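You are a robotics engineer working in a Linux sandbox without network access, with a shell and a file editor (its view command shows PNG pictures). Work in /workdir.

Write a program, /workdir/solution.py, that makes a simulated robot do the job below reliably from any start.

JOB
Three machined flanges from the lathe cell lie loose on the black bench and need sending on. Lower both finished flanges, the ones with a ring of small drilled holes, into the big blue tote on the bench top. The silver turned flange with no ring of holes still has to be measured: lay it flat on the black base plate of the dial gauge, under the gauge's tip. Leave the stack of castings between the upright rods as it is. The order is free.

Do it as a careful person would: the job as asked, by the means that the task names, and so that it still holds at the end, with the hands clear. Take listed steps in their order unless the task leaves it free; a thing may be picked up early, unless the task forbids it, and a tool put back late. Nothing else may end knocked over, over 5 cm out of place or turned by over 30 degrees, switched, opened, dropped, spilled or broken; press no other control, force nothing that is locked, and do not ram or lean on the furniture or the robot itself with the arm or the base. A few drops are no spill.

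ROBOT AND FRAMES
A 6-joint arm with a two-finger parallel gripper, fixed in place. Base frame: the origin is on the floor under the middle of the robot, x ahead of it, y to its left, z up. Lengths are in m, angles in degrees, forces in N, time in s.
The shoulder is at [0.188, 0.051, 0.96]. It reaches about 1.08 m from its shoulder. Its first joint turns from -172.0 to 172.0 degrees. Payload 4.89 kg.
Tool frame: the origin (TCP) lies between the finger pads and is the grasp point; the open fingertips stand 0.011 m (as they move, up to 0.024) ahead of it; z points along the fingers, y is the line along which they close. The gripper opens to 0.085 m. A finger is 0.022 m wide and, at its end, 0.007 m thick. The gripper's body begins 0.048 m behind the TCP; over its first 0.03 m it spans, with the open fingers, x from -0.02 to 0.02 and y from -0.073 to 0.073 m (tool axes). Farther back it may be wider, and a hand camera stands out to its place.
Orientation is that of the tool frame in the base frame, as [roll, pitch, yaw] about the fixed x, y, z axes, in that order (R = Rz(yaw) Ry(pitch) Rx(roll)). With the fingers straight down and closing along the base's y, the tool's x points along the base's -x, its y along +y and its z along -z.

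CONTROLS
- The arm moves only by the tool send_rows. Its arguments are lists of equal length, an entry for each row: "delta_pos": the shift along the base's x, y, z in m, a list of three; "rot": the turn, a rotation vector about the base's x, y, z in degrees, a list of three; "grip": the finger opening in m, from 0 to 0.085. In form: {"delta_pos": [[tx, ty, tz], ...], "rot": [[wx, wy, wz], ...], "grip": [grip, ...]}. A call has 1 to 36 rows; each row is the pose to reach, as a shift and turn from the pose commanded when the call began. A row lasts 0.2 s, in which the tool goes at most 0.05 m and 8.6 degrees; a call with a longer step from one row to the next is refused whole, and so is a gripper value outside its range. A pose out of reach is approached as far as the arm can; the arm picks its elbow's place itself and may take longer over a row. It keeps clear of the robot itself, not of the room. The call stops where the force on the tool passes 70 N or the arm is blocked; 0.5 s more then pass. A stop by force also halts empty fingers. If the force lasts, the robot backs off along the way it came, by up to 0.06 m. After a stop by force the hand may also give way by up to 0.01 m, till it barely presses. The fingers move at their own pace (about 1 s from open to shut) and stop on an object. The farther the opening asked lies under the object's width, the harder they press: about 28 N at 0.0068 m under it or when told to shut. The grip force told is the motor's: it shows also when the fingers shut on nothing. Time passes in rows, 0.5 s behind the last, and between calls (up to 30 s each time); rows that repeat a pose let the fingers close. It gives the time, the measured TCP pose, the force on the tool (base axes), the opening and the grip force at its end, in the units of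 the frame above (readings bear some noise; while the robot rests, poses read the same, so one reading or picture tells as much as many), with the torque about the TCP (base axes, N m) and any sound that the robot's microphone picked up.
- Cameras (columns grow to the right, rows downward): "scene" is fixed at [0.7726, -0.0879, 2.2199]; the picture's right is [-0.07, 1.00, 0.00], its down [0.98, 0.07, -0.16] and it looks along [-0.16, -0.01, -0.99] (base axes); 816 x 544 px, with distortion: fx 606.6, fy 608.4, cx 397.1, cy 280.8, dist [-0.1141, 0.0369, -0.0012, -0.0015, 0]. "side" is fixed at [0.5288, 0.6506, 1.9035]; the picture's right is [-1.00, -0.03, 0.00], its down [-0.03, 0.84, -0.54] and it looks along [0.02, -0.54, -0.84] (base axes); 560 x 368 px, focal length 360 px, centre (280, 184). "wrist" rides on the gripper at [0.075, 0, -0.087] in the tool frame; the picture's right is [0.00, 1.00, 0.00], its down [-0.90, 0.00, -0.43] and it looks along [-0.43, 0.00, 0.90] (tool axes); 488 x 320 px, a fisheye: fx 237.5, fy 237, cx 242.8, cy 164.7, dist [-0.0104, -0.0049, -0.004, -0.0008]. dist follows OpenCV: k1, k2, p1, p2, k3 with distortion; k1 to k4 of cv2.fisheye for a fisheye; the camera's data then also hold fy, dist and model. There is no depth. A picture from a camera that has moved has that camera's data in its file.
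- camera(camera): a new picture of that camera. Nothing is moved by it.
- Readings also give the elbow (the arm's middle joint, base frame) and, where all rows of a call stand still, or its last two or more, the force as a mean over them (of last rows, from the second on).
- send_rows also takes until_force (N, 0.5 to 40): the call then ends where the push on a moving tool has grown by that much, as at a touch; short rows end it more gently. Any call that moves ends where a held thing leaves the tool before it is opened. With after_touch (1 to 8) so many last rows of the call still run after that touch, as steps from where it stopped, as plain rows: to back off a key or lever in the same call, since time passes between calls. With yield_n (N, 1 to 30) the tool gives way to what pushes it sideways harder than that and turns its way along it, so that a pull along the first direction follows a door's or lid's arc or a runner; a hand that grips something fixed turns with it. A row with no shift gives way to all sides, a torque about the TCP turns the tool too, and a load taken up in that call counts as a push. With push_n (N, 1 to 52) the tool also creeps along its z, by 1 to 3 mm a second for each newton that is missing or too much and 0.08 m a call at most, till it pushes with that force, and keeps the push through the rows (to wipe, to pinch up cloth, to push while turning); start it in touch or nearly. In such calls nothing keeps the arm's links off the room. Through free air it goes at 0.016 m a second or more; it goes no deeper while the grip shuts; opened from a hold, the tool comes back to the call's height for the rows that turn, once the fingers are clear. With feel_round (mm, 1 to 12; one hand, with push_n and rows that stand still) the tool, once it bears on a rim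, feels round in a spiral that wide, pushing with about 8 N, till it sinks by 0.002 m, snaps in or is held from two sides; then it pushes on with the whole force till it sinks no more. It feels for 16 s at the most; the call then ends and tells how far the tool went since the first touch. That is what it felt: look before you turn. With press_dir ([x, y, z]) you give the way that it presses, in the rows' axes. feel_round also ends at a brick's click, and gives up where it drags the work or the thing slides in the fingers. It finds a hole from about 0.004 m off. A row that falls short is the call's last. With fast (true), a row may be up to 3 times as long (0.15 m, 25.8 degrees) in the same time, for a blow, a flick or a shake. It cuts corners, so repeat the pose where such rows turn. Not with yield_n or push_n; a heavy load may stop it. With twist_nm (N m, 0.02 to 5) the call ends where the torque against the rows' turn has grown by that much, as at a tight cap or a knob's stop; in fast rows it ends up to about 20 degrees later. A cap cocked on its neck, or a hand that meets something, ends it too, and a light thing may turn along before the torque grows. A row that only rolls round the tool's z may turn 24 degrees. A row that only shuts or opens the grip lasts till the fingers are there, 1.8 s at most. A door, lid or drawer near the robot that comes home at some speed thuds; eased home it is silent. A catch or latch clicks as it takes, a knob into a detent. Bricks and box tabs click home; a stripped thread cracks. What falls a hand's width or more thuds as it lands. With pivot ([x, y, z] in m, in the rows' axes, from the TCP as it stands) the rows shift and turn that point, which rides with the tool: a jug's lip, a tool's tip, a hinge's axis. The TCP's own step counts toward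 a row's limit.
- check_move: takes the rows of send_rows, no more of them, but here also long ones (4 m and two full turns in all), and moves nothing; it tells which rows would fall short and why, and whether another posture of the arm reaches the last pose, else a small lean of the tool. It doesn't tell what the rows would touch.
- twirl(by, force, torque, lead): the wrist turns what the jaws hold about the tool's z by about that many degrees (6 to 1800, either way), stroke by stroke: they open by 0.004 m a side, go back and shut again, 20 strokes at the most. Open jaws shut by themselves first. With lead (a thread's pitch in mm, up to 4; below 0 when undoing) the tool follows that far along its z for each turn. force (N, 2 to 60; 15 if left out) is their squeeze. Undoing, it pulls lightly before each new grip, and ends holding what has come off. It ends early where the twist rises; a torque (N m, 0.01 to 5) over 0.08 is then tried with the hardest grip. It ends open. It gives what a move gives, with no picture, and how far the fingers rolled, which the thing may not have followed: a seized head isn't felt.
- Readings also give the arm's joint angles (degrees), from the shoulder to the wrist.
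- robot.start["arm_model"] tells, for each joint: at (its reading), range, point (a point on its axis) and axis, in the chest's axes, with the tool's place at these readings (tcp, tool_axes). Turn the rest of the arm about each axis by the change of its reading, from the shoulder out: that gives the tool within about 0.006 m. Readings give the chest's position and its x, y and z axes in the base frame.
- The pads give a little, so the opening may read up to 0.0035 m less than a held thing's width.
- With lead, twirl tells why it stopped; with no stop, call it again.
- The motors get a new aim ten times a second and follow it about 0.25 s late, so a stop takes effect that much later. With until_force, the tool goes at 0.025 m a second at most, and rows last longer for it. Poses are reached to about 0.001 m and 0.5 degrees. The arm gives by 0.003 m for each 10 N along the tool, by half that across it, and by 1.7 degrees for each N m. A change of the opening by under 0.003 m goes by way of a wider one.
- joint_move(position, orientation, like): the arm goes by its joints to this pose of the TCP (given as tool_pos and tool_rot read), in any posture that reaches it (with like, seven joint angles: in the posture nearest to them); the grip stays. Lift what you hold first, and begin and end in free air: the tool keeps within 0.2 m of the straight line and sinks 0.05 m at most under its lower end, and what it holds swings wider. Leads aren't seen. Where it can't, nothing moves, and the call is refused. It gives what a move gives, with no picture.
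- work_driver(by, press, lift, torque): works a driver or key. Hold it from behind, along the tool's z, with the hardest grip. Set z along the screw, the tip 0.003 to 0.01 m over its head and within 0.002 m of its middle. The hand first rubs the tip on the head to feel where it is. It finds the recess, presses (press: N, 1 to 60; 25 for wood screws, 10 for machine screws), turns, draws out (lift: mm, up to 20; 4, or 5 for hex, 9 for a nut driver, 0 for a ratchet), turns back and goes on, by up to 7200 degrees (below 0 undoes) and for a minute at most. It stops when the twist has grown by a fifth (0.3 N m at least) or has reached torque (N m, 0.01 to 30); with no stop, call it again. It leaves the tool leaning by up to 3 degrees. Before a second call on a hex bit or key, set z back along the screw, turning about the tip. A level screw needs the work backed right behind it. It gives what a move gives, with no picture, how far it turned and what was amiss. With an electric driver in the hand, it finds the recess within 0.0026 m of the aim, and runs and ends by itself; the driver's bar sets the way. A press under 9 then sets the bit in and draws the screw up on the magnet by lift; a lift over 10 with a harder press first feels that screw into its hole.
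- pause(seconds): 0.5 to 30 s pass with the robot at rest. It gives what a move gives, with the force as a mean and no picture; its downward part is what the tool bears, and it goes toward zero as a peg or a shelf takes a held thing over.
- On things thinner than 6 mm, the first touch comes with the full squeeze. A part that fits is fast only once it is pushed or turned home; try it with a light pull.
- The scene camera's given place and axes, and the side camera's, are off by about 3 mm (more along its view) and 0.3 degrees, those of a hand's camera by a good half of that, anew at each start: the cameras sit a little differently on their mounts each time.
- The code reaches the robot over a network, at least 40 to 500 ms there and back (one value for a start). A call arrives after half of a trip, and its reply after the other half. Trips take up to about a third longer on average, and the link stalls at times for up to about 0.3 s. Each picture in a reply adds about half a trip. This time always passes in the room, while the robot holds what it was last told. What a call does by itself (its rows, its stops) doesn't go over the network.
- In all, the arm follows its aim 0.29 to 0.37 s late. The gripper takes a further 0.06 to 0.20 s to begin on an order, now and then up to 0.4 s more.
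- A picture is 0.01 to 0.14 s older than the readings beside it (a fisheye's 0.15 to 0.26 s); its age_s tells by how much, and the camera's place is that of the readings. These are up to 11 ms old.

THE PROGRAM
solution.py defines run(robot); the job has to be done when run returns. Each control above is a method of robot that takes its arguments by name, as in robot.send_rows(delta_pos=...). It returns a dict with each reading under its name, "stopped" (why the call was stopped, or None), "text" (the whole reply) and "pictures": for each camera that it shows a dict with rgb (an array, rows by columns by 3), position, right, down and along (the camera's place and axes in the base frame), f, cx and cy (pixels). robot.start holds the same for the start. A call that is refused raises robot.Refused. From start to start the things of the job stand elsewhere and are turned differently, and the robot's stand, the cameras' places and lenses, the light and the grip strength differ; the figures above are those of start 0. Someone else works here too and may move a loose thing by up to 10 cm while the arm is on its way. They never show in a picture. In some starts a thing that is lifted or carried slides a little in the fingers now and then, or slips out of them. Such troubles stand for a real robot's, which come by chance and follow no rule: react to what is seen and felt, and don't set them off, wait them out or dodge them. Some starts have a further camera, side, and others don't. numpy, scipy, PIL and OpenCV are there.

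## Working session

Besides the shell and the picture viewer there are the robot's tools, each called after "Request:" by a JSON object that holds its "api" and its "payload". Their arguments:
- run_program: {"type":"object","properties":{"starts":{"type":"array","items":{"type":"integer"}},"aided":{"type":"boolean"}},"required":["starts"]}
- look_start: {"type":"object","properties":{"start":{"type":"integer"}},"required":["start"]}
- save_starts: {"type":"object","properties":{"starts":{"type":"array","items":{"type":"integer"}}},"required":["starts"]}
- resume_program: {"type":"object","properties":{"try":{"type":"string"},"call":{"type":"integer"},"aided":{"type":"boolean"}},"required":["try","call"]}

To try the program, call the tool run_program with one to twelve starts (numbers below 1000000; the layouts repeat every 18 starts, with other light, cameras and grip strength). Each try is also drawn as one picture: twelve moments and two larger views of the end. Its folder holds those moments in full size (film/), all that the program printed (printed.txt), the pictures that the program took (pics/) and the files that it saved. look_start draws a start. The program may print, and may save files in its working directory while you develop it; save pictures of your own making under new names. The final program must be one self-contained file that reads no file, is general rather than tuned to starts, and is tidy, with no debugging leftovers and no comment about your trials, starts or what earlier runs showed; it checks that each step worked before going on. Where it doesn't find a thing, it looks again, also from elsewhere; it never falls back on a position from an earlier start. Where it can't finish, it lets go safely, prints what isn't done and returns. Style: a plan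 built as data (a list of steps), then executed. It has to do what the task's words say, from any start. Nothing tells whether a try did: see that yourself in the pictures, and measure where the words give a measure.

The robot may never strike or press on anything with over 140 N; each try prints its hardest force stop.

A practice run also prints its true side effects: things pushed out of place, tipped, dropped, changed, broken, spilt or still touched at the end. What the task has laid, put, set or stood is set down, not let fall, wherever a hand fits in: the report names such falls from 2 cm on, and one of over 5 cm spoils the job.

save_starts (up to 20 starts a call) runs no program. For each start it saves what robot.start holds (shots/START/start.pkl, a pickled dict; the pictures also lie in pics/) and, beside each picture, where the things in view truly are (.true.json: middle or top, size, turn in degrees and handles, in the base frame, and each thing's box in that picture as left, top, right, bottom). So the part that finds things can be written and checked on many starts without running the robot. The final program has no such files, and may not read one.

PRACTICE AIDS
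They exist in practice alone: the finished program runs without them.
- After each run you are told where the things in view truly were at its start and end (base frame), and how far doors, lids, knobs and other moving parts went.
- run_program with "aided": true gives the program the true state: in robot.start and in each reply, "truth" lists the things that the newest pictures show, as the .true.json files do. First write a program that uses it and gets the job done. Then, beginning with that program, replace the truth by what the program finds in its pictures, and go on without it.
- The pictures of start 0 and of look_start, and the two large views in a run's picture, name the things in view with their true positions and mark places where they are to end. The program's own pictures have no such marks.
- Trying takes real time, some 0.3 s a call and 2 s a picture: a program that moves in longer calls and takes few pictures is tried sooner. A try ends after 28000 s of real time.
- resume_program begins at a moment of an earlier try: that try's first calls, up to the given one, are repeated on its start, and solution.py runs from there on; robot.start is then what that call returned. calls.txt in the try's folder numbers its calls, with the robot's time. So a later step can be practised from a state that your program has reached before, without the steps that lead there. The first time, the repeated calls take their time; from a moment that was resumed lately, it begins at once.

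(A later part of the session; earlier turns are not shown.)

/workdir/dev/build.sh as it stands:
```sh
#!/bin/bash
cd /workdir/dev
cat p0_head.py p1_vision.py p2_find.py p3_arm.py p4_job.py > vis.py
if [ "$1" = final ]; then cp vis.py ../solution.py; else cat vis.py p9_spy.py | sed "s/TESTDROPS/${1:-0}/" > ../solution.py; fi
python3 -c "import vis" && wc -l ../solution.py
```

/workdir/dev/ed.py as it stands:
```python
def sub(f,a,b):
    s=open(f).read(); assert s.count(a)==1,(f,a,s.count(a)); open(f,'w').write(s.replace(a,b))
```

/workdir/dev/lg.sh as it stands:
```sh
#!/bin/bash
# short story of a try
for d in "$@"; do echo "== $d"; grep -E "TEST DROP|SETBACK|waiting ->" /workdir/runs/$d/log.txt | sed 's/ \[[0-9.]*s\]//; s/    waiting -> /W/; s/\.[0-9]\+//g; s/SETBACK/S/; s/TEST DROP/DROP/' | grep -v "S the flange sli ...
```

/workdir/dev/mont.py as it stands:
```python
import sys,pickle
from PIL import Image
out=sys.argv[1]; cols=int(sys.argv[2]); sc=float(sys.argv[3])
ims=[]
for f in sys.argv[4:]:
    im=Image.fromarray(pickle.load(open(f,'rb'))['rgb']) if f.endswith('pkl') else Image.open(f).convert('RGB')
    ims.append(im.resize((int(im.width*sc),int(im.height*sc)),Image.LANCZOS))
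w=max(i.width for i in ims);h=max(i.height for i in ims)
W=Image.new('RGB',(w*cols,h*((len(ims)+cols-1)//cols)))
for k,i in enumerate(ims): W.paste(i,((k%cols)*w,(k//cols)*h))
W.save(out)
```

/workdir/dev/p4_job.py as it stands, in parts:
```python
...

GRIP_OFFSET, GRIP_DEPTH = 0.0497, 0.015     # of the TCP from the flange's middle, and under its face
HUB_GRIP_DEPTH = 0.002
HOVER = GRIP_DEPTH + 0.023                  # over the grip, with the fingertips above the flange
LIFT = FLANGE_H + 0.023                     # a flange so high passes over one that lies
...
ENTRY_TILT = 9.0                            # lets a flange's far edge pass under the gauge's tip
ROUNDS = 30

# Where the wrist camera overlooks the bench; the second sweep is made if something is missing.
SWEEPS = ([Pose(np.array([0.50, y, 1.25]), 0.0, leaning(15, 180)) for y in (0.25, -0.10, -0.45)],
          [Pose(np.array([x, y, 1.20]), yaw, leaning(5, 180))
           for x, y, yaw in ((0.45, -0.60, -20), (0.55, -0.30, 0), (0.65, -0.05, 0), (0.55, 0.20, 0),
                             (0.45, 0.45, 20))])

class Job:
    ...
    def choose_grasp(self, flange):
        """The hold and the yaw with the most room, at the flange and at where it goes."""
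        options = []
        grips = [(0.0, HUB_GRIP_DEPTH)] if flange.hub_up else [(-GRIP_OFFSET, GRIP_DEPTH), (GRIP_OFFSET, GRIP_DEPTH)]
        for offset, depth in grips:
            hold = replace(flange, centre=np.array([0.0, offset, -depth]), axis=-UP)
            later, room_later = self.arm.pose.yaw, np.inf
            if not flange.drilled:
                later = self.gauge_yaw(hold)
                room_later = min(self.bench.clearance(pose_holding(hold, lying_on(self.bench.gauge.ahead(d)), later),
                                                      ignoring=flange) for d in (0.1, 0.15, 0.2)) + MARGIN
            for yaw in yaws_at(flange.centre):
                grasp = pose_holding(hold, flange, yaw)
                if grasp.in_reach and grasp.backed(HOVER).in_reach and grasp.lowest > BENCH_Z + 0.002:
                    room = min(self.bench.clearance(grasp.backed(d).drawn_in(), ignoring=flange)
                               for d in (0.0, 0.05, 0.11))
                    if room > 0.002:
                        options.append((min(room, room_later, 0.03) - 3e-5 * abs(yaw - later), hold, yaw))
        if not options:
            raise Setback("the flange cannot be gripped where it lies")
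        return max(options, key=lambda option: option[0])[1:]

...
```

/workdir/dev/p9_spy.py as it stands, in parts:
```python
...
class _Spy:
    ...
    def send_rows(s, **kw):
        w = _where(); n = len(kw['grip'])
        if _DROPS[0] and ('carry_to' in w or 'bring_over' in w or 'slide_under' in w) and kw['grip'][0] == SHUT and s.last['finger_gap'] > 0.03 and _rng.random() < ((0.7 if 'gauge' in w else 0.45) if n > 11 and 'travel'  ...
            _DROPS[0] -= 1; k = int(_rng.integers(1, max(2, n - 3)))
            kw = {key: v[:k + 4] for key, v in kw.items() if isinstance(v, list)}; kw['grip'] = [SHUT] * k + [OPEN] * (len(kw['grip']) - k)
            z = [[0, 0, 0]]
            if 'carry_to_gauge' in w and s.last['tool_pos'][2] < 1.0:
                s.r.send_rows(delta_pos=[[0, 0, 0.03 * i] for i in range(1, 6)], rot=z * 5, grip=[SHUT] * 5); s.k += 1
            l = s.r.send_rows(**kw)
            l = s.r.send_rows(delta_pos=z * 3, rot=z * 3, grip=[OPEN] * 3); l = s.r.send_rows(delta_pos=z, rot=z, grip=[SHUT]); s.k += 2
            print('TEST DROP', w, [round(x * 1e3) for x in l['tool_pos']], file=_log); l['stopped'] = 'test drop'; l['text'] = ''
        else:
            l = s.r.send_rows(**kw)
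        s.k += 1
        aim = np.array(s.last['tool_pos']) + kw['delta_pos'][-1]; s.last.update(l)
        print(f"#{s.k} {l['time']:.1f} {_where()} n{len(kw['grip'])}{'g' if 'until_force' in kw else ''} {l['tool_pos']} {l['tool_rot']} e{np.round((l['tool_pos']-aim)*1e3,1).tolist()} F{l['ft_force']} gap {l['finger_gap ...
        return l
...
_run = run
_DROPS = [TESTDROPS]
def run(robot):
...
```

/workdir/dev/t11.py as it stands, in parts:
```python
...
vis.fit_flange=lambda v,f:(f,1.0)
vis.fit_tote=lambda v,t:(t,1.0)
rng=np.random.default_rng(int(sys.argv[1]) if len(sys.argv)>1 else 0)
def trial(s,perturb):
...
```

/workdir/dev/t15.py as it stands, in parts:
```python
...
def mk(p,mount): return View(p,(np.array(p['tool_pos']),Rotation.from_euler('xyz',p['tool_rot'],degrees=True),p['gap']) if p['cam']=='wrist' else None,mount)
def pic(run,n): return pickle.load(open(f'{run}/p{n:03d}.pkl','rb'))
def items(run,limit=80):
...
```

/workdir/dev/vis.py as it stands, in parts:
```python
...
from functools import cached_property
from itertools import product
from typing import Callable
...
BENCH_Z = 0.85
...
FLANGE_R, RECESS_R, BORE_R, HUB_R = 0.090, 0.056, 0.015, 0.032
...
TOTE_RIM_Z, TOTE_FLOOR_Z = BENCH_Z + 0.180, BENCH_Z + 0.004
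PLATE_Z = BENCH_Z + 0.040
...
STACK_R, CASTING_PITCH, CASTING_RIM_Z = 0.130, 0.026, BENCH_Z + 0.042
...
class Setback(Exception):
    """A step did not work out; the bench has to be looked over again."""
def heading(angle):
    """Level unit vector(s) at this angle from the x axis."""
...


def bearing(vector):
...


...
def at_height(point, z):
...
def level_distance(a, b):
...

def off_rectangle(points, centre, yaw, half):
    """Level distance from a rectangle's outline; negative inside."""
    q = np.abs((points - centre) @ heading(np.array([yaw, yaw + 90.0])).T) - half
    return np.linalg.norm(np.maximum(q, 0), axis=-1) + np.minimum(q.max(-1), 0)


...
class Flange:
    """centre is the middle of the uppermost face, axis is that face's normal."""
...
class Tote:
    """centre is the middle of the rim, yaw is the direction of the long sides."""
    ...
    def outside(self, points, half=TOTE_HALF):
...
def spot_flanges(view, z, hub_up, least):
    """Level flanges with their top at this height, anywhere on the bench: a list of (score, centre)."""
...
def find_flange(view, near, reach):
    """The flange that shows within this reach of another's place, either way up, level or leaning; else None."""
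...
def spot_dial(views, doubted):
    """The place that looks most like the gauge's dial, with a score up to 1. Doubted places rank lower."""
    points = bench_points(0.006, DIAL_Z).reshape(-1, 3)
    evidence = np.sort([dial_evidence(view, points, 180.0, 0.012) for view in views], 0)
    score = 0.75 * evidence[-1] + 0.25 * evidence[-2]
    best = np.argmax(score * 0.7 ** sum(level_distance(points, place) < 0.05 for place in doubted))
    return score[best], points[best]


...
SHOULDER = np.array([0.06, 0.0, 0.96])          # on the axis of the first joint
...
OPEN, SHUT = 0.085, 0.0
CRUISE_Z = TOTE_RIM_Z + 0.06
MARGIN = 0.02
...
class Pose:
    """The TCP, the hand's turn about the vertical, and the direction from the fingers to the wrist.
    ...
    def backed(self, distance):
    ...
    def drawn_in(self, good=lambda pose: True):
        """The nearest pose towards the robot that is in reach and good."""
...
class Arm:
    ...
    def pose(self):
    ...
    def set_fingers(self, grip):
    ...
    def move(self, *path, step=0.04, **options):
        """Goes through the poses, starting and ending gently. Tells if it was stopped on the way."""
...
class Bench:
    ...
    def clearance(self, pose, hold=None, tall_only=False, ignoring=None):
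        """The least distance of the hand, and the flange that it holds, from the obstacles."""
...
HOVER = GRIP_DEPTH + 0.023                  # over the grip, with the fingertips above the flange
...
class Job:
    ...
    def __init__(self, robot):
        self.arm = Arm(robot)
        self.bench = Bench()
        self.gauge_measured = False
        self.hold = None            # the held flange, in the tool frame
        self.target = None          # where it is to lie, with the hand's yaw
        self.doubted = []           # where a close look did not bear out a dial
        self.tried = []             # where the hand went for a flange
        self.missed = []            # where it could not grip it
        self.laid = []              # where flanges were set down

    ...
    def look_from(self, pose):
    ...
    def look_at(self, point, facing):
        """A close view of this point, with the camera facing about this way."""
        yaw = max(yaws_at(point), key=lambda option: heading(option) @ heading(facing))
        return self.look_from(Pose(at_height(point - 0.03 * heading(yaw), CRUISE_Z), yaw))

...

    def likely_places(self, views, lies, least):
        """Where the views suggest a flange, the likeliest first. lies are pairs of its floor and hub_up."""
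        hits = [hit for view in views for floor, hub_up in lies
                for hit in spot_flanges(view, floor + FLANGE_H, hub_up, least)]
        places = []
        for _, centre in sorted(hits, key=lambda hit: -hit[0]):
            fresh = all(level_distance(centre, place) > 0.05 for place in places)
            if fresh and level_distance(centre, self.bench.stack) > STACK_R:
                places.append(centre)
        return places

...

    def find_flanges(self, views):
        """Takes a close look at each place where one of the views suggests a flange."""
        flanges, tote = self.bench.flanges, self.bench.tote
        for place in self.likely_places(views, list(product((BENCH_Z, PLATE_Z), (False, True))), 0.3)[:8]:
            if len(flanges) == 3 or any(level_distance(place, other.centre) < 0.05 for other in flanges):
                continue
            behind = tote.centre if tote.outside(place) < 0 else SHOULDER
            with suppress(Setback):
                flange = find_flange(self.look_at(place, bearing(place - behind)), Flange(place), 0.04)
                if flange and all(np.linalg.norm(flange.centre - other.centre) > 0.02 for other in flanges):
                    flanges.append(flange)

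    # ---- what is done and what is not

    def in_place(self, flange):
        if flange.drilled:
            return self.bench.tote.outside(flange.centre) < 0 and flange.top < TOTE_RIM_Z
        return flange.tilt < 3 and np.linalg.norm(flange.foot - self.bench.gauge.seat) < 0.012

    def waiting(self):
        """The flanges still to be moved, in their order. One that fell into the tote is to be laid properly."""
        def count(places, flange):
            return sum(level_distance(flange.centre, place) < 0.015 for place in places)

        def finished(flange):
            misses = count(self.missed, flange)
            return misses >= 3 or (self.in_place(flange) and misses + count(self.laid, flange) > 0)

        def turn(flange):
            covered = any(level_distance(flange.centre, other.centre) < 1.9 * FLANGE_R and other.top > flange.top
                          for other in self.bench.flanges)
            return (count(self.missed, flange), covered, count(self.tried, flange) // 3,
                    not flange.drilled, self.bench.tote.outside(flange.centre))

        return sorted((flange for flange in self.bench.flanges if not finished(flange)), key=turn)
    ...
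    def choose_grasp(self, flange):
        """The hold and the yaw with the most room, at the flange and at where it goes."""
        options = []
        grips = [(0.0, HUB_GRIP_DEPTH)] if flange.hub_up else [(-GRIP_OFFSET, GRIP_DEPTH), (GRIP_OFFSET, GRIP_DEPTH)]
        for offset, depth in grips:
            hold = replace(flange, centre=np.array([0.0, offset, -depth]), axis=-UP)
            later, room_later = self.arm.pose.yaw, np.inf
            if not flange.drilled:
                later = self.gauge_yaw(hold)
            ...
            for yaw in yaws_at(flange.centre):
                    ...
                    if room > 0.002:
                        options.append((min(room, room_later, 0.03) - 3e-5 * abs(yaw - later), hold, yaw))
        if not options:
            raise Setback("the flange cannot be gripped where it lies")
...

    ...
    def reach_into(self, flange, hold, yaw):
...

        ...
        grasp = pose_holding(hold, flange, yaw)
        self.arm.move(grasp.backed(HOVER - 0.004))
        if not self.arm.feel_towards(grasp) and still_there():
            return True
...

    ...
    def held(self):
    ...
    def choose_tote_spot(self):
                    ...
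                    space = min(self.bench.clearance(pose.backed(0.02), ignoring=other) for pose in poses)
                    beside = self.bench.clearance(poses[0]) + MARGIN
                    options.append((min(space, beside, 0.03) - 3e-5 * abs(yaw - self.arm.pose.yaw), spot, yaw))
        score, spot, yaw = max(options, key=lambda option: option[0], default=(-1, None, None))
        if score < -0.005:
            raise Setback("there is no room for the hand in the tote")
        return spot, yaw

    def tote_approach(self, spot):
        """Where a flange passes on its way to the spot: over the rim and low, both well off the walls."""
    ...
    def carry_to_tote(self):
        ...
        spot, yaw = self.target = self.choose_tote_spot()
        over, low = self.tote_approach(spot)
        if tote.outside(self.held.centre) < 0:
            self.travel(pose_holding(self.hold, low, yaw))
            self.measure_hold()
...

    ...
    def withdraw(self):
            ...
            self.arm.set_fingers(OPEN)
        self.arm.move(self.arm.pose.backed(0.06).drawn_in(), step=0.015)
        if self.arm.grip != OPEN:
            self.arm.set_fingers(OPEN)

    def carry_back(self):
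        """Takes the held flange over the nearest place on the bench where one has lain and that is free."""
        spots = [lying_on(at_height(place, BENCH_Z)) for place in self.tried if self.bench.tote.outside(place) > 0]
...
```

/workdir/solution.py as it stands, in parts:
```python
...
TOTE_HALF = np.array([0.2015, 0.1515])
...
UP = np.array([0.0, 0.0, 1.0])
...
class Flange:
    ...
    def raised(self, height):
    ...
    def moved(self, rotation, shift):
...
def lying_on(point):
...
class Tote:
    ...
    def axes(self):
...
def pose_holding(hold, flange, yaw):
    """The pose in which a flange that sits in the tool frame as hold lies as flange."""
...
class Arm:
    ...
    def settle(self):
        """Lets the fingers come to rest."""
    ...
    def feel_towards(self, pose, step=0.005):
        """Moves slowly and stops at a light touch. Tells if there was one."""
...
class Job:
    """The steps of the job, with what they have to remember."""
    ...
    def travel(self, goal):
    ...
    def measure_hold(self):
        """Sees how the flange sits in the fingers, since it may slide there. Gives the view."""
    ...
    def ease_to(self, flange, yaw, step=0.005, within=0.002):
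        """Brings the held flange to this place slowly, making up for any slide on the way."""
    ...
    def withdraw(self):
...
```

```bash
cd /workdir/dev; cat > e10.py <<'EOF'
from ed import sub
f='p0_head.py'
sub(f,'''def off_rectangle(''','''def count_near(places, point, distance):
    return sum(level_distance(point, place) < distance for place in places)


def off_rectangle(''')
sub('p2_find.py','sum(level_distance(points, place) < 0.05 for place in doubted)','count_near(doubted, points, 0.05)')
f='p4_job.py'
sub(f,'''        self.laid = []  ''','''        self.aimed = []             # where the fingers or a flange were sent; fresh places come first
        self.laid = []  ''')
sub(f,'''        return self.look_from(Pose(at_height(point - 0.03 * heading(yaw), CRUISE_Z), yaw))''',
'''        return self.look_from(Pose(at_height(point - 0.03 * heading(yaw), max(CRUISE_Z, point[2] + 0.17)), yaw))''')
sub(f,'''            fresh = all(level_distance(centre, place) > 0.05 for place in places)
            if fresh and level_distance(centre, self.bench.stack) > STACK_R:
                places.append(centre)
''','''            if all(np.linalg.norm(centre - place) > 0.035 for place in places) and self.may_lie_at(centre):
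                places.append(centre)
''')
sub(f,'''    def likely_places(self''','''    def may_lie_at(self, centre):
        """False for the castings, for places in mid air and for those far out of reach."""
        borne = centre[2] < TOTE_RIM_Z or abs(self.bench.tote.outside(centre)) < FLANGE_R
        return borne and level_distance(centre, self.bench.stack) > 0.16 and level_distance(centre, SHOULDER) < 1.05

    def likely_places(self''')
s=open(f).read()
a=s.index('    def find_flanges(self'); b=s.index('    # ---- what is done')
s=s[:a]+'''    def find_flanges(self, views):
        """Takes a close look at each place where one of the views suggests a flange."""
        flanges, tote = self.bench.flanges, self.bench.tote

        def unknown(centre, distance):
            return not count_near([flange.centre for flange in flanges], centre, distance)

        lies = list(product((BENCH_Z, PLATE_Z, TOTE_RIM_Z - 0.01), (False, True)))
        places = (place for place in self.likely_places(views, lies, 0.3) if len(flanges) < 3 and unknown(place, 0.05))
        for place in islice(places, 10):
            behind = tote.centre if tote.outside(place) < 0 else SHOULDER
            with suppress(Setback):
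                flange = find_flange(self.look_at(place, bearing(place - behind)), Flange(place), 0.04)
                if flange and unknown(flange.centre, 0.02) and self.may_lie_at(flange.centre):
                    flanges.append(flange)

'''+s[b:]
a=s.index('        def count(places, flange)'); b=s.index('        def finished')
s=s[:a]+s[b:]
open(f,'w').write(s)
sub('p0_head.py','import product','import islice, product')
sub(f,'''            misses = count(self.missed, flange)
            return misses >= 3 or (self.in_place(flange) and misses + count(self.laid, flange) > 0)
''','''            misses, lays = (count_near(places, flange.centre, 0.015) for places in (self.missed, self.laid))
            return misses >= 3 or (self.in_place(flange) and misses + lays > 0)
''')
sub(f,'''            return (count(self.missed, flange), covered, count(self.tried, flange) // 3,
                    not flange.drilled, self.bench.tote.outside(flange.centre))
''','''            misses, tries = (count_near(places, flange.centre, 0.015) for places in (self.missed, self.tried))
            return misses, covered, tries // 3, not flange.drilled, self.bench.tote.outside(flange.centre)
''')
sub(f,'''                        options.append((min(room, room_later, 0.03) - 3e-5 * abs(yaw - later), hold, yaw))
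''','''                        cost = 3e-5 * abs(yaw - later) + 0.01 * count_near(self.aimed, grasp.position, 0.025)
                        options.append((min(room, room_later, 0.03) - cost, hold, yaw))
''')
sub(f,'''        self.arm.move(grasp.backed(HOVER - 0.004))
''','''        self.aimed.append(grasp.position)
        self.arm.move(grasp.backed(HOVER - 0.004))
''')
sub(f,'''                    beside = self.bench.clearance(poses[0]) + MARGIN
                    options.append((min(space, beside, 0.03) - 3e-5 * abs(yaw - self.arm.pose.yaw), spot, yaw))
        score, spot, yaw = max(options, key=lambda option: option[0], default=(-1, None, None))
        if score < -0.005:
            raise Setback("there is no room for the hand in the tote")
        return spot, yaw
''','''                    space = min(space, self.bench.clearance(poses[0]) + MARGIN, 0.03)
                    if space > 0:
                        cost = 3e-5 * abs(yaw - self.arm.pose.yaw) + 0.02 * count_near(self.aimed, spot.centre, 0.01)
                        options.append((space - cost, spot, yaw))
        if not options:
            raise Setback("there is no room for the hand in the tote")
        return max(options, key=lambda option: option[0])[1:]
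''')
sub(f,'''        over, low = self.tote_approach(spot)
        if tote.outside(self.held.centre) < 0:
''','''        self.aimed.append(spot.centre)
        over, low = self.tote_approach(spot)
        if self.in_place(self.held):
''')
sub(f,'''        self.arm.move(self.arm.pose.backed(0.06).drawn_in(), step=0.015)
        if self.arm.grip != OPEN:
            self.arm.set_fingers(OPEN)
''','''        try:
            self.arm.move(self.arm.pose.backed(0.06).drawn_in(), step=0.015)
        finally:
            if self.arm.grip != OPEN:
                self.arm.set_fingers(OPEN)
''')
f='p9_spy.py'
sub(f,"if 'carry_to_gauge' in w and s.last['tool_pos'][2] < 1.0:","if 'carry_to_gauge' in w and s.last['tool_pos'][2] < 1.0 and _HIGH:")
sub(f,"_DROPS = [TESTDROPS]","_DROPS = [TESTDROPS]; _HIGH = False")
sub('t11.py',"vis.fit_tote=lambda v,t:(t,1.0)","vis.fit_tote=lambda v,t:(t,1.0)\nvis.spot_tote=lambda v:(0,Tote(np.zeros(3),0))")
EOF
python3 e10.py && ./build.sh 0 && timeout 500 python3 t11.py | awk '{printf "%s%s ", $2,$3}'; timeout 300 python3 t11.py 5; python3 - <<'EOF'
from t15 import *
import vis
run='/workdir/runs/012_start213'
L=[l for l in open(run+'/log.txt')]
mount=list(items(run))[-1]['mount']
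idx=[i for i,l in enumerate(L) if 'TEST DROP' in l][0]
pics=[]
for l in L[idx:]:
    m=re.match(r'#\d+ pic (\d+) (\w+) (\S+)',l)
    if m:
        if 'find_flanges' in m[3]: break
        pics.append(int(m[1]))
ims=[]
for n in pics:
    p=pic(run,n); v=mk(p,mount if p['cam']=='wrist' else None)
    print(n,[(hu,[(round(float(s),2),c[:2].round(2).tolist()) for s,c in spot_flanges(v,TOTE_RIM_Z+0.022,hu,0.3)]) for hu in (0,1)])
    ims.append(cv2.resize(np.asarray(p['rgb']),(488,320)))
cv2.imwrite('/tmp/a.png',np.vstack([np.hstack(ims[:2]),np.hstack(ims[3:5])])[...,::-1])
EOF
```

```text
1315 ../solution.py
ok[] ok[] ok[] ok[] ok[] ok[] ok[] ok[] ok[] ok[] ok[] ok[] ok[] ok[] ok[] ok[] ok[] ok[] 6 P[ 0.762 -0.649] r0.956 grip the plain flange: the flange cannot be gripped where it lies [] 0.9s
31 [(0, [(0.42, [0.6, -0.02]), (0.32, [0.74, 0.65]), (0.31, [0.94, -0.56]), (0.33, [0.97, -0.7])]), (1, [(0.32, [0.59, 0.2]), (0.31, [1.11, -0.84])])]
32 [(0, [(0.78, [0.6, -0.01])]), (1, [(0.36, [0.56, -0.61]), (0.43, [0.6, -0.01]), (0.31, [0.73, -0.36]), (0.39, [0.79, -0.4]), (0.31, [0.89, -0.75])])]
33 [(0, [(0.54, [0.6, 0.0]), (0.38, [0.72, 0.29]), (0.44, [1.15, -0.55])]), (1, [(0.34, [0.58, -0.88]), (0.32, [0.63, 0.05]), (0.32, [0.89, -0.51])])]
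34 [(0, [(0.86, [0.59, -0.01])]), (1, [(0.55, [0.59, -0.01])])]
35 [(0, [(0.7, [0.59, 0.01])]), (1, [(0.32, [0.74, -0.52]), (0.31, [1.0, -0.22])])]
36 [(0, [(0.57, [0.59, -0.02])]), (1, [])]
37 [(0, [(0.36, [0.94, -0.55])]), (1, [(0.33, [0.76, -0.44]), (0.32, [0.92, -0.56])])]
```

View /tmp/a.png

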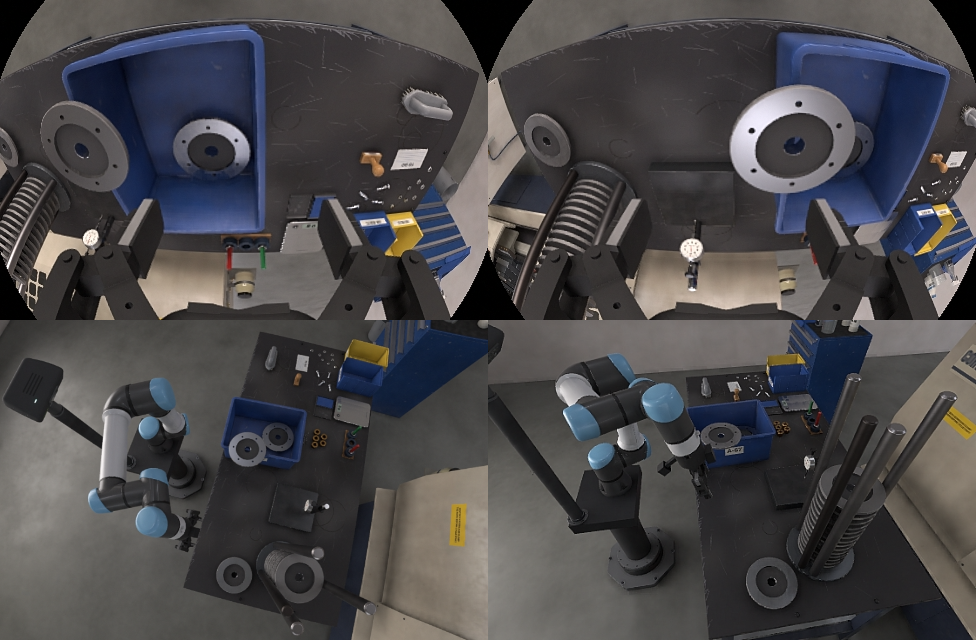

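```bash
cd /workdir/dev; cat > e11.py <<'EOF'
from ed import sub
f='p4_job.py'
sub(f,'''GRIP_OFFSET, GRIP_DEPTH = 0.0497, 0.015     # of the TCP from the flange's middle, and under its face
HUB_GRIP_DEPTH = 0.002
''','''GRIP_OFFSET, GRIP_DEPTH = 0.0497, 0.015     # of the TCP from the flange's middle, and under its face
''')
sub(f,'''ROUNDS = 30
''','''ROUNDS = 30

# Ways to hold a flange: the TCP's offset and depth, and the hand's lean, which adds to its reach.
BORE_GRIPS = [(side * GRIP_OFFSET, depth, side * lean) for side in (-1, 1)
              for depth, lean in ((GRIP_DEPTH, 0.0), (0.010, 10.0))]
HUB_GRIPS = [(0.0, 0.002, 0.0)]
''')
sub(f,'''        grips = [(0.0, HUB_GRIP_DEPTH)] if flange.hub_up else [(-GRIP_OFFSET, GRIP_DEPTH), (GRIP_OFFSET, GRIP_DEPTH)]
        for offset, depth in grips:
            hold = replace(flange, centre=np.array([0.0, offset, -depth]), axis=-UP)
''','''        for offset, depth, lean in HUB_GRIPS if flange.hub_up else BORE_GRIPS:
            hold = replace(flange, centre=np.array([0.0, offset, -depth]), axis=-UP)
            hold = hold.moved(Rotation.from_euler("x", lean, degrees=True), 0.0)
''')
sub(f,'''                        options.append((min(room, room_later, 0.03) - cost, hold, yaw))''',
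'''                        options.append((min(room, room_later, 0.03) - cost - 0.004 * abs(lean), hold, yaw))''')
EOF
python3 e11.py && ./build.sh 0 && timeout 300 python3 t11.py 5; sed -i 's/- 0.004 \* abs(lean)/+ 0.004 * abs(lean)/' ../solution.py
```

```text
1319 ../solution.py
```

Request:
{"api": "run_program", "payload": {"starts": [222,218]}}

```text
start 222: the program ran to its end; ended at 344 s after 127 calls; force stops 0; side effects: none; picture: runs/013_start222/film.png
truly, at the start (base frame, m): drilled flange middle [0.63, -0.185, 0.866], turned -90.0 degrees; finished parts box middle [0.681, 0.142, 0.94], turned 16.0 degrees; drilled flange middle [0.647, -0.423, 0.866], turned 26.0 degrees; turned flange middle [0.684, -0.68, 0.866], turned -168.0 degrees; gauge table top [0.925, -0.2, 0.89], turned -90.0 degrees
truly, at the end (base frame, m): drilled flange middle [0.754, 0.201, 0.87], turned -82.0 degrees; finished parts box middle [0.681, 0.142, 0.94], turned 16.0 degrees; drilled flange middle [0.607, 0.083, 0.87], turned -13.0 degrees; turned flange middle [0.926, -0.2, 0.906], turned -172.0 degrees; gauge table top [0.925, -0.2, 0.89], turned -90.0 degrees; bronze bush middle [1.0, 0.191, 0.864], turned -50.0 degrees
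truly, parts that move: gauge plunger slides from 0 (shut) to 18 (open) mm: -0 at the start, -0 to 6.5 on the way, 2 at the end; gauge needle turns from -5 (shut) to 660 (open) degrees: -0 at the start, -0 to 233.5 on the way, 71 at the end
Done.

start 218: the program ran to its end; ended at 529 s after 206 calls; force stops 0; side effects: none; picture: runs/013_start218/film.png
truly, at the start (base frame, m): drilled flange middle [0.529, -0.049, 0.866], turned -3.0 degrees; finished parts box middle [0.654, 0.283, 0.94], turned 82.0 degrees; drilled flange middle [0.58, -0.27, 0.866], turned -90.0 degrees; turned flange middle [0.545, -0.519, 0.866], turned 65.0 degrees; gauge table top [0.875, -0.1, 0.89], turned -90.0 degrees
truly, at the end (base frame, m): drilled flange middle [0.603, 0.203, 0.87], turned -15.0 degrees; finished parts box middle [0.654, 0.283, 0.94], turned 82.0 degrees; drilled flange middle [0.704, 0.363, 0.87], turned 70.0 degrees; turned flange middle [0.874, -0.101, 0.906], turned 144.0 degrees; gauge table top [0.875, -0.1, 0.89], turned -90.0 degrees; gauge plunger middle [0.947, -0.1, 1.054], slid to 0.002 (shut 0.0, open 0.018); gauge needle middle [0.933, -0.109, 1.021], turned to 71.0 degrees (shut -5.0, open 660.0); dial gauge middle [0.905, -0.1, 0.98], turned -90.0 degrees; cast flange middle [0.91, -0.415, 1.089], turned 44.0 degrees; cast flange middle [0.91, -0.415, 1.115], turned 90.0 degrees; cast flange middle [0.91, -0.416, 1.063], turned -23.0 degrees; cast flange middle [0.91, -0.415, 1.037], turned -90.0 degrees; cast flange middle [0.91, -0.416, 1.141], turned 157.0 degrees; cast flange middle [0.909, -0.415, 1.011], turned -136.0 degrees; cast flange middle [0.91, -0.415, 1.167], turned -136.0 degrees; cast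 flange middle [0.91, -0.416, 0.985], turned 157.0 degrees
truly, parts that move: gauge plunger slides from 0 (shut) to 18 (open) mm: -0 at the start, -0 to 6 on the way, 2 at the end; gauge needle turns from -5 (shut) to 660 (open) degrees: -0 at the start, -0 to 71 on the way, 71 at the end; parts scale tare button slides from 0 (shut) to 2 (open) mm: -0 at the start, -0 to -0 on the way, -0 at the end
Could not carry the plain flange to the gauge: a move fell short: stopped in row 17: the held thing left the tool; the commanded pose is now the measured one.
Could not lift the plain flange: the flange slipped out of the fingers.
Done.
```

```bash
cd /workdir/runs; for d in 013_start222 013_start218; do grep -A4 -E "^#[0-9]+ [0-9.]+ grip n2" $d/log.txt | grep -E "grip n2|hold " | cut -c1-150; grep -c "reach_into n1[0-9]g.*stopped" $d/log.txt; done; grep -B3 -A6 "SETBACK a move" 013_start218/log.txt | cut -c1-170
```

```text
#36 109.5 grip n2 [0.5918, -0.2154, 0.8735] [169.7, 0.0, 129.5] e[0.6, -0.3, 0.8] F[-0.4, 0.7, 3.0] gap 0.0774 42.2 
#38 pic 16 wrist lift>measure_hold 
    hold [0.9, 52.2, -0.2] [-0.1, 10.3]
#62 173.3 grip n2 [0.6829, -0.3877, 0.8732] [-169.8, 0.5, 133.8] e[-0.1, 0.1, 0.5] F[-1.4, 0.0, 3.4] gap 0.0771 41.8 
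#64 pic 27 wrist lift>measure_hold 
    hold [-0.8, -50.4, -0.2] [-0.7, -10.2]
#88 239.4 grip n2 [0.6333, -0.6824, 0.8737] [-169.7, 0.2, -85.8] e[0.5, 0.1, 0.9] F[1.1, 1.1, 3.6] gap 0.077 42.3 
#90 pic 38 wrist lift>measure_hold 
    hold [0.0, -50.3, 0.6] [-0.3, -10.3]
0
#44 118.2 grip n2 [0.6416, -0.0421, 0.8673] [-179.7, -0.1, 138.3] e[0.1, 0.0, 0.3] F[0.8, 1.6, -0.7] gap 0.0783 36.8 
#46 pic 19 wrist lift>measure_hold 
#70 176.3 grip n2 [0.6187, -0.2387, 0.8723] [-170.1, 0.2, 129.5] e[0.0, -0.6, 0.5] F[-2.4, 1.8, 6.5] gap 0.077 37.3 
#72 pic 30 wrist lift>measure_hold 
    hold [-1.5, -50.2, -1.0] [-0.6, -10.0]
#96 239.7 grip n2 [0.4941, -0.5206, 0.8737] [-169.5, -0.3, -87.7] e[0.4, -0.3, 0.8] F[1.5, 0.8, 3.0] gap 0.078 36.7 
#98 pic 41 wrist lift>measure_hold 
    hold [-0.5, -50.8, 0.8] [0.1, -10.7]
#133 336.4 grip n2 [0.7345, -0.1624, 0.8771] [164.5, 12.9, 157.6] e[0.0, -0.8, 1.8] F[1.4, -2.0, 2.5] gap 0.0769 36.6 
#167 430.4 grip n2 [0.7399, -0.0595, 0.8781] [167.0, -14.9, 11.7] e[0.2, 0.3, 0.2] F[-0.1, -0.7, 3.3] gap 0.0776 36.6 
#169 pic 68 wrist lift>measure_hold 
    hold [-1.1, 51.9, 0.1] [0.3, 10.2]
0
    hold [-0.5, -50.8, 0.8] [0.1, -10.7]
#99 244.8 carry_to_gauge>travel n6 [0.4953, -0.52, 0.9394] [-169.8, -0.2, -87.7] e[0.5, -0.1, 1.1] F[-0.6, -0.7, -6.4] gap 0.078 37.4 
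#100 248.8 carry_to_gauge>travel n17 [0.6918, -0.1077, 0.9415] [-168.7, -0.3, -89.6] e[-2.8, -6.5, 3.2] F[0.1, 0.0, -0.5] gap 0.0347 1.4 stopped in row 17: the held thing
SETBACK a move fell short: stopped in row 17: the held thing left the tool; the commanded pose is now the measured one
#102 253.3 let_go_safely>withdraw n9 [0.6797, -0.1073, 1.0005] [-168.7, -0.3, -89.6] e[-0.0, 0.5, -0.2] F[0.8, -0.8, 0.6] gap 0.0001 30.3 
#103 255.8 let_go_safely>withdraw n2 [0.6797, -0.1073, 1.0004] [-168.7, -0.3, -89.6] e[0.0, 0.0, -0.1] F[0.4, 0.0, -0.8] gap 0.0852 0.1 
#104 259.1 survey>look_from>travel n12 [0.679, -0.1079, 1.2496] [-168.7, -0.3, -89.6] e[-0.7, -0.6, -0.4] F[-0.2, 0.1, 0.0] gap 0.0852 0.1 
#105 263.4 survey>look_from>travel n17 [0.4994, 0.2503, 1.2504] [-179.9, 15.0, 180.0] e[-0.6, 0.3, 0.4] F[-0.8, 0.3, 0.3] gap 0.0852 0.1 
#106 pic 42 wrist survey>look_from 
#107 267.7 survey>look_from>travel n14 [0.5001, -0.1008, 1.25] [-179.9, 15.0, 180.0] e[0.1, -0.8, -0.4] F[0.3, -0.6, 0.1] gap 0.0852 0.1 
```

```bash
cd /workdir/dev; ./build.sh 0; cat > p8_scen.py <<'EOF'

# ==== development only: staged mishaps
def _side(job, out):
    t = job.bench.tote
    ways = [(s * t.axes[k], TOTE_HALF[k]) for k in (0, 1) for s in (1, -1)]
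    w, h = min(ways, key=lambda wh: wh[0][1])
    return t.centre + (h + out) * w
def _put(job, flange, drop):
    yaw = job.arm.pose.yaw
    job.travel(pose_holding(job.hold, flange.raised(0.03), yaw))
    job.measure_hold()
    if drop:
        job.arm.move(pose_holding(job.hold, flange.raised(0.01), yaw)); job.arm.set_fingers(OPEN); job.arm.settle()
    else:
        job.ease_to(flange.raised(0.006), yaw); job.arm.feel_towards(pose_holding(job.hold, flange.raised(-0.006), yaw), 0.002)
    job.withdraw(); print('TEST DROP staged', file=_log)
    raise Setback('staged')
_ct, _cg, _st = Job.carry_to_tote, Job.carry_to_gauge, dict(rim=0, flip=0)
def _ct2(self):
    if not _st['rim']:
        _st['rim'] = 1; _put(self, lying_on(_side(self, -0.007)), False)
    _ct(self)
def _cg2(self):
    if not self.hold.hub_up and _st['flip'] < 6:
        _st['flip'] += 1; _put(self, lying_on(_side(self, 0.02 + 0.01 * _st['flip'])), True)
    _cg(self)
Job.carry_to_tote, Job.carry_to_gauge = _ct2, _cg2
EOF
cat p8_scen.py >> ../solution.py
```

```text
1319 ../solution.py
```

Request:
{"api": "run_program", "payload": {"starts": [219,216,221]}}

```text
start 219: the program ran to its end; ended at 1073 s after 398 calls; force stops 0; side effects: flange was dropped, not set down; flange doesn't lie flat; picture: runs/014_start219/film.png
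truly, at the start (base frame, m): drilled flange middle [0.63, -0.135, 0.866], turned -90.0 degrees; finished parts box middle [0.7, 0.3, 0.94], turned -139.0 degrees; drilled flange middle [0.716, -0.357, 0.866], turned 13.0 degrees; turned flange middle [0.59, -0.62, 0.866], turned -101.0 degrees; gauge table top [0.925, -0.15, 0.89], turned -90.0 degrees
truly, at the end (base frame, m): drilled flange middle [0.61, 0.272, 0.87], turned -121.0 degrees; finished parts box middle [0.7, 0.3, 0.94], turned -139.0 degrees; drilled flange middle [0.788, 0.33, 0.87], turned 64.0 degrees; turned flange middle [0.8, 0.174, 0.937], turned -126.0 degrees; gauge table top [0.925, -0.15, 0.89], turned -90.0 degrees; bronze bush middle [1.0, 0.283, 0.864], turned -70.0 degrees; bronze bush middle [1.0, 0.241, 0.864], turned -50.0 degrees; bronze bush middle [1.0, 0.325, 0.864], turned -90.0 degrees
truly, parts that move: gauge plunger slides from 0 (shut) to 18 (open) mm: -0 at the start, -0 to -0 on the way, -0 at the end; gauge needle turns from -5 (shut) to 660 (open) degrees: -0 at the start, -0 to -0 on the way, -0 at the end; parts scale tare button slides from 0 (shut) to 2 (open) mm: -0 at the start, -0 to -0 on the way, -0 at the end
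Could not carry a drilled flange into the tote: staged.
Could not lift a drilled flange: the flange slipped out of the fingers.
Could not lift a drilled flange: the flange slipped out of the fingers.
Could not carry a drilled flange into the tote: the flange slipped out of the fingers.
Could not carry the plain flange to the gauge: the flange slipped out of the fingers.
Could not carry the plain flange to the gauge: the flange slipped out of the fingers.
Could not carry the plain flange to the gauge: staged.
Not done: the plain flange is not under the gauge.

start 216: the program ran to its end; ended at 1555 s after 621 calls; force stops 0; side effects: flange was dropped, not set down; flange doesn't lie flat; picture: runs/014_start216/film.png
truly, at the start (base frame, m): drilled flange middle [0.58, -0.185, 0.866], turned -90.0 degrees; finished parts box middle [0.585, 0.256, 0.94], turned 78.0 degrees; drilled flange middle [0.58, -0.37, 0.866], turned -90.0 degrees; turned flange middle [0.67, -0.64, 0.866], turned 85.0 degrees; gauge table top [0.875, -0.2, 0.89], turned -90.0 degrees
truly, at the end (base frame, m): drilled flange middle [0.53, 0.18, 0.87], turned -86.0 degrees; finished parts box middle [0.585, 0.256, 0.94], turned 78.0 degrees; drilled flange middle [0.64, 0.332, 0.87], turned -54.0 degrees; turned flange middle [0.541, 0.05, 0.937], turned 127.0 degrees; gauge table top [0.875, -0.2, 0.89], turned -90.0 degrees; bronze bush middle [0.95, 0.233, 0.864], turned -70.0 degrees; bronze bush middle [0.95, 0.191, 0.864], turned -50.0 degrees; bronze bush middle [0.95, 0.275, 0.864], turned -90.0 degrees
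truly, parts that move: gauge plunger slides from 0 (shut) to 18 (open) mm: -0 at the start, -0 to -0 on the way, -0 at the end; gauge needle turns from -5 (shut) to 660 (open) degrees: -0 at the start, -0 to -0 on the way, -0 at the end; parts scale tare button slides from 0 (shut) to 2 (open) mm: -0 at the start, -0 to -0 on the way, -0 at the end
Could not carry a drilled flange into the tote: the flange slipped out of the fingers.
Could not carry a drilled flange into the tote: the flange slipped out of the fingers.
Could not lift a drilled flange: the flange slipped out of the fingers.
Could not lift a drilled flange: the flange slipped out of the fingers.
Could not carry the plain flange to the gauge: the flange slipped out of the fingers.
Could not carry the plain flange to the gauge: staged.
Could not carry a drilled flange into the tote: a move fell short: stopped in row 8: the held thing left the tool; the commanded pose is now the measured one.
Could not carry a drilled flange into the tote: the flange slipped out of the fingers.
Not done: the plain flange is not under the gauge.

start 221: the program ran to its end; ended at 548 s after 225 calls; force stops 0; side effects: flange was dropped, not set down; flange doesn't lie flat; picture: runs/014_start221/film.png
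truly, at the start (base frame, m): drilled flange middle [0.53, -0.185, 0.866], turned -90.0 degrees; finished parts box middle [0.561, 0.279, 0.94], turned 11.0 degrees; drilled flange middle [0.528, -0.38, 0.866], turned -2.0 degrees; turned flange middle [0.531, -0.657, 0.866], turned -81.0 degrees; gauge table top [0.825, -0.2, 0.89], turned -90.0 degrees
truly, at the end (base frame, m): drilled flange middle [0.483, 0.226, 0.87], turned -87.0 degrees; finished parts box middle [0.561, 0.279, 0.94], turned 11.0 degrees; drilled flange middle [0.641, 0.331, 0.87], turned 159.0 degrees; turned flange middle [0.595, 0.114, 0.935], turned -90.0 degrees; gauge table top [0.825, -0.2, 0.89], turned -90.0 degrees; bronze bush middle [0.9, 0.233, 0.864], turned -70.0 degrees; bronze bush middle [0.9, 0.275, 0.864], turned -90.0 degrees; bronze bush middle [0.9, 0.191, 0.864], turned -50.0 degrees; bronze bush middle [0.945, 0.255, 0.864], turned -30.0 degrees; bronze bush middle [0.945, 0.213, 0.864], turned -10.0 degrees; red plug gauge middle [1.11, 0.202, 0.915], turned -90.0 degrees; parts scale tare button middle [1.009, 0.425, 0.869], slid to -0.0 (shut 0.0, open 0.002); green plug gauge middle [1.11, 0.318, 0.915], turned -90.0 degrees; ink pad middle [0.918, 0.46, 0.858], turned 180.0 degrees; gauge holder middle [1.11, 0.26, 0.866], turned -90.0 degrees; parts scale middle [1.095, 0.48, 0.859], turned -90.0 degrees
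truly, parts that move: gauge plunger slides from 0 (shut) to 18 (open) mm: -0 at the start, -0 to -0 on the way, -0 at the end; gauge needle turns from -5 (shut) to 660 (open) degrees: -0 at the start, -0 to -0 on the way, -0 at the end; parts scale tare button slides from 0 (shut) to 2 (open) mm: -0 at the start, -0 to -0 on the way, -0 at the end
Could not carry a drilled flange into the tote: staged.
Could not carry the plain flange to the gauge: staged.
Not done: the plain flange is not under the gauge.
```

```bash
cd /workdir/dev; python3 - <<'EOF'
import glob,re,numpy as np
from vis import *
rows=[]
for run in sorted(glob.glob('/workdir/runs/0*')):
    try: L=open(run+'/log.txt').read().split('\n')
    except: continue
    tote=None; lifts=0
    for i,l in enumerate(L):
        m=re.search(r'fit_tote -> \(T\(\[(.*?)\] ([-\d.]+)\), ([\d.]+)',l)
        if m and float(m[3])>0.3 and tote is None: tote=Tote(np.array([*eval(m[1]),1030])/1e3,float(m[2]))
        if 'held thing' in l and l[0]=='#':
            p=np.array(eval(re.search(r'(\[.*?\])',l)[1])); w=l.split()[2]
            rows.append((w.split('>')[0],round(p[2]*1e3),round(float(tote.outside(p))*1e3) if tote else None))
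from collections import Counter
print(Counter(r[0] for r in rows)); print(sorted((r[2],r[1]) for r in rows if r[0]=='carry_to_tote' and r[2] is not None))
print(sum(open(f).read().count(' lift n') for f in glob.glob('/workdir/runs/0*/log.txt')))
EOF
N=12 ./lg.sh 014_start219 014_start221; python3 mont.py /tmp/a.png 3 0.7 ../runs/014_start2{16,19,21}/film/$(ls ../runs/014_start221/film | tail -1); ls ../runs/014_start221/film | tail -3
```

```text
Counter({'lift': 26, 'carry_to_tote': 19, 'carry_to_gauge': 6, 'travel': 4, 'let_go_safely': 3})
[(-114, 1100), (17, 1090), (100, 1089), (155, 1068), (159, 1090), (161, 1081), (226, 1054), (251, 1089), (276, 1090), (302, 1085), (315, 1092), (317, 1042), (318, 1086), (352, 1086), (368, 1090), (376, 1091), (441, 1090), (474, 1042), (522, 1083)]
282
== 014_start219
W(F([629, -135, 882] t0 D), F([715, -357, 883] t0 D), F([589, -619, 883] t0))
DROP staged
S staged
W(F([794, 190, 1062] t0 D), F([715, -357, 882] t0 D), F([589, -620, 883] t0))
W(F([795, 190, 1062] t0 D), F([715, -357, 882] t0 D), F([588, -619, 884] t0))
W(F([789, 186, 1062] t0 D), F([715, -357, 883] t0 D), F([589, -620, 883] t0))
W(F([724, 268, 885] t0 D), F([715, -357, 883] t0 D), F([589, -620, 883] t0))
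W(F([666, -163, 882] t0))
W(F([648, -164, 883] t0))
DROP staged
S staged
W()
== 014_start221
W(F([529, -185, 882] t0 D), F([527, -380, 882] t0 D), F([530, -657, 883] t0))
DROP staged
S staged
W(F([589, 136, 1062] t0 D), F([528, -380, 882] t0 D), F([531, -657, 882] t0))
DROP staged
S staged
W()
09_398s.png
10_450s.png
11_548s.pngTraceback (most recent call last):
  File "/workdir/dev/mont.py", line 6, in <module>
    im=Image.fromarray(pickle.load(open(f,'rb'))['rgb']) if f.endswith('pkl') else Image.open(f).convert('RGB')
                                                                                   ~~~~~~~~~~^^^
    fp = builtins.open(filename, "rb")
FileNotFoundError: [Errno 2] No such file or directory: '../runs/014_start216/film/11_548s.png'
```

View /workdir/runs/014_start221/film.png

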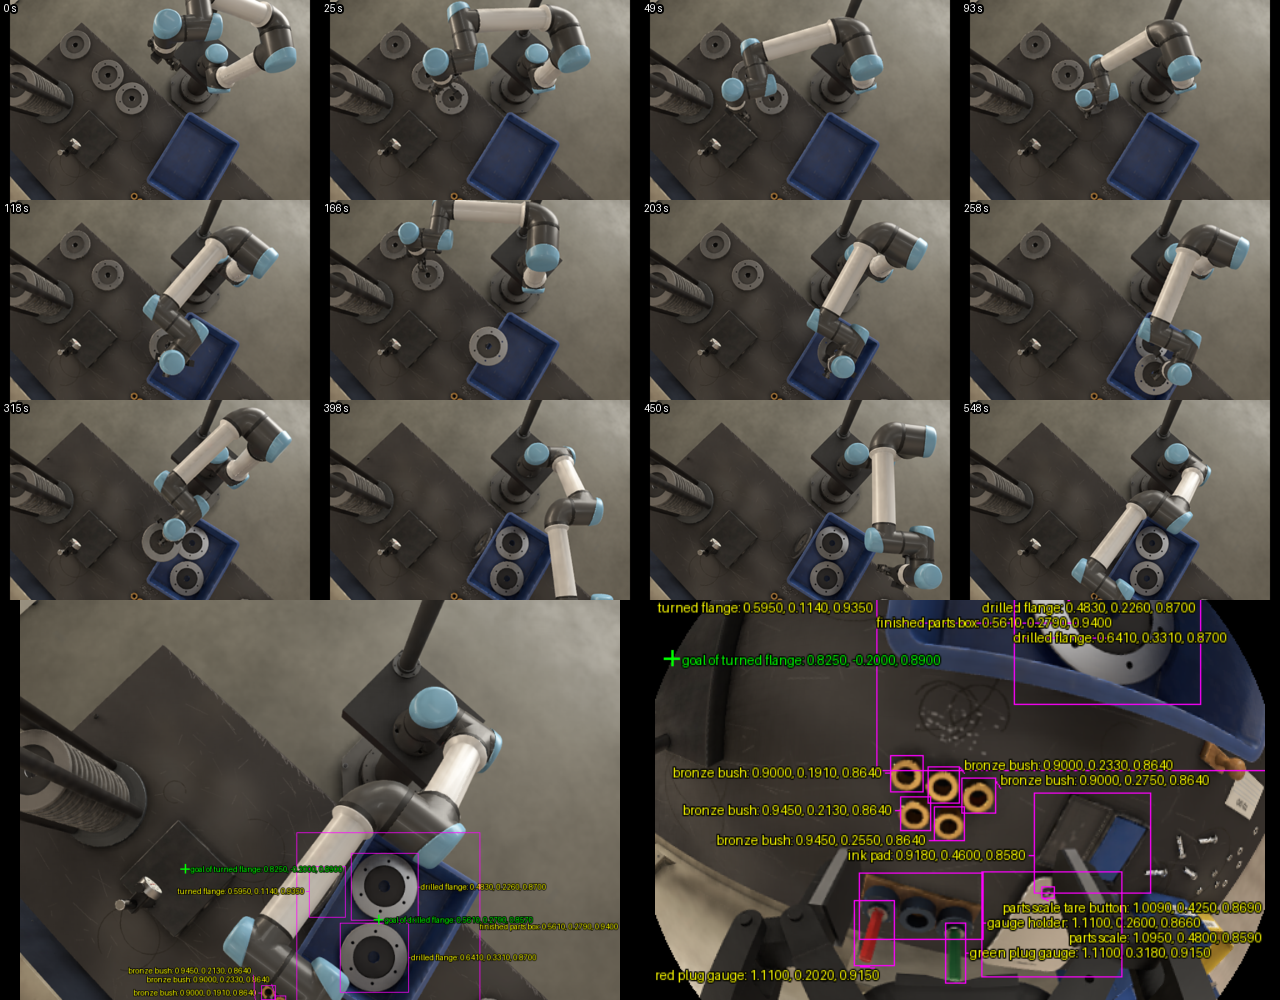

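```bash
cd /workdir/dev; ./build.sh 0; sed -e "s/dict(rim=0/dict(rim=1/; s/0.02 + 0.01 \* _st\['flip'\]/0.072 - 0.003 * _st['flip']/" p8_scen.py >> ../solution.py
```

```text
1319 ../solution.py
```

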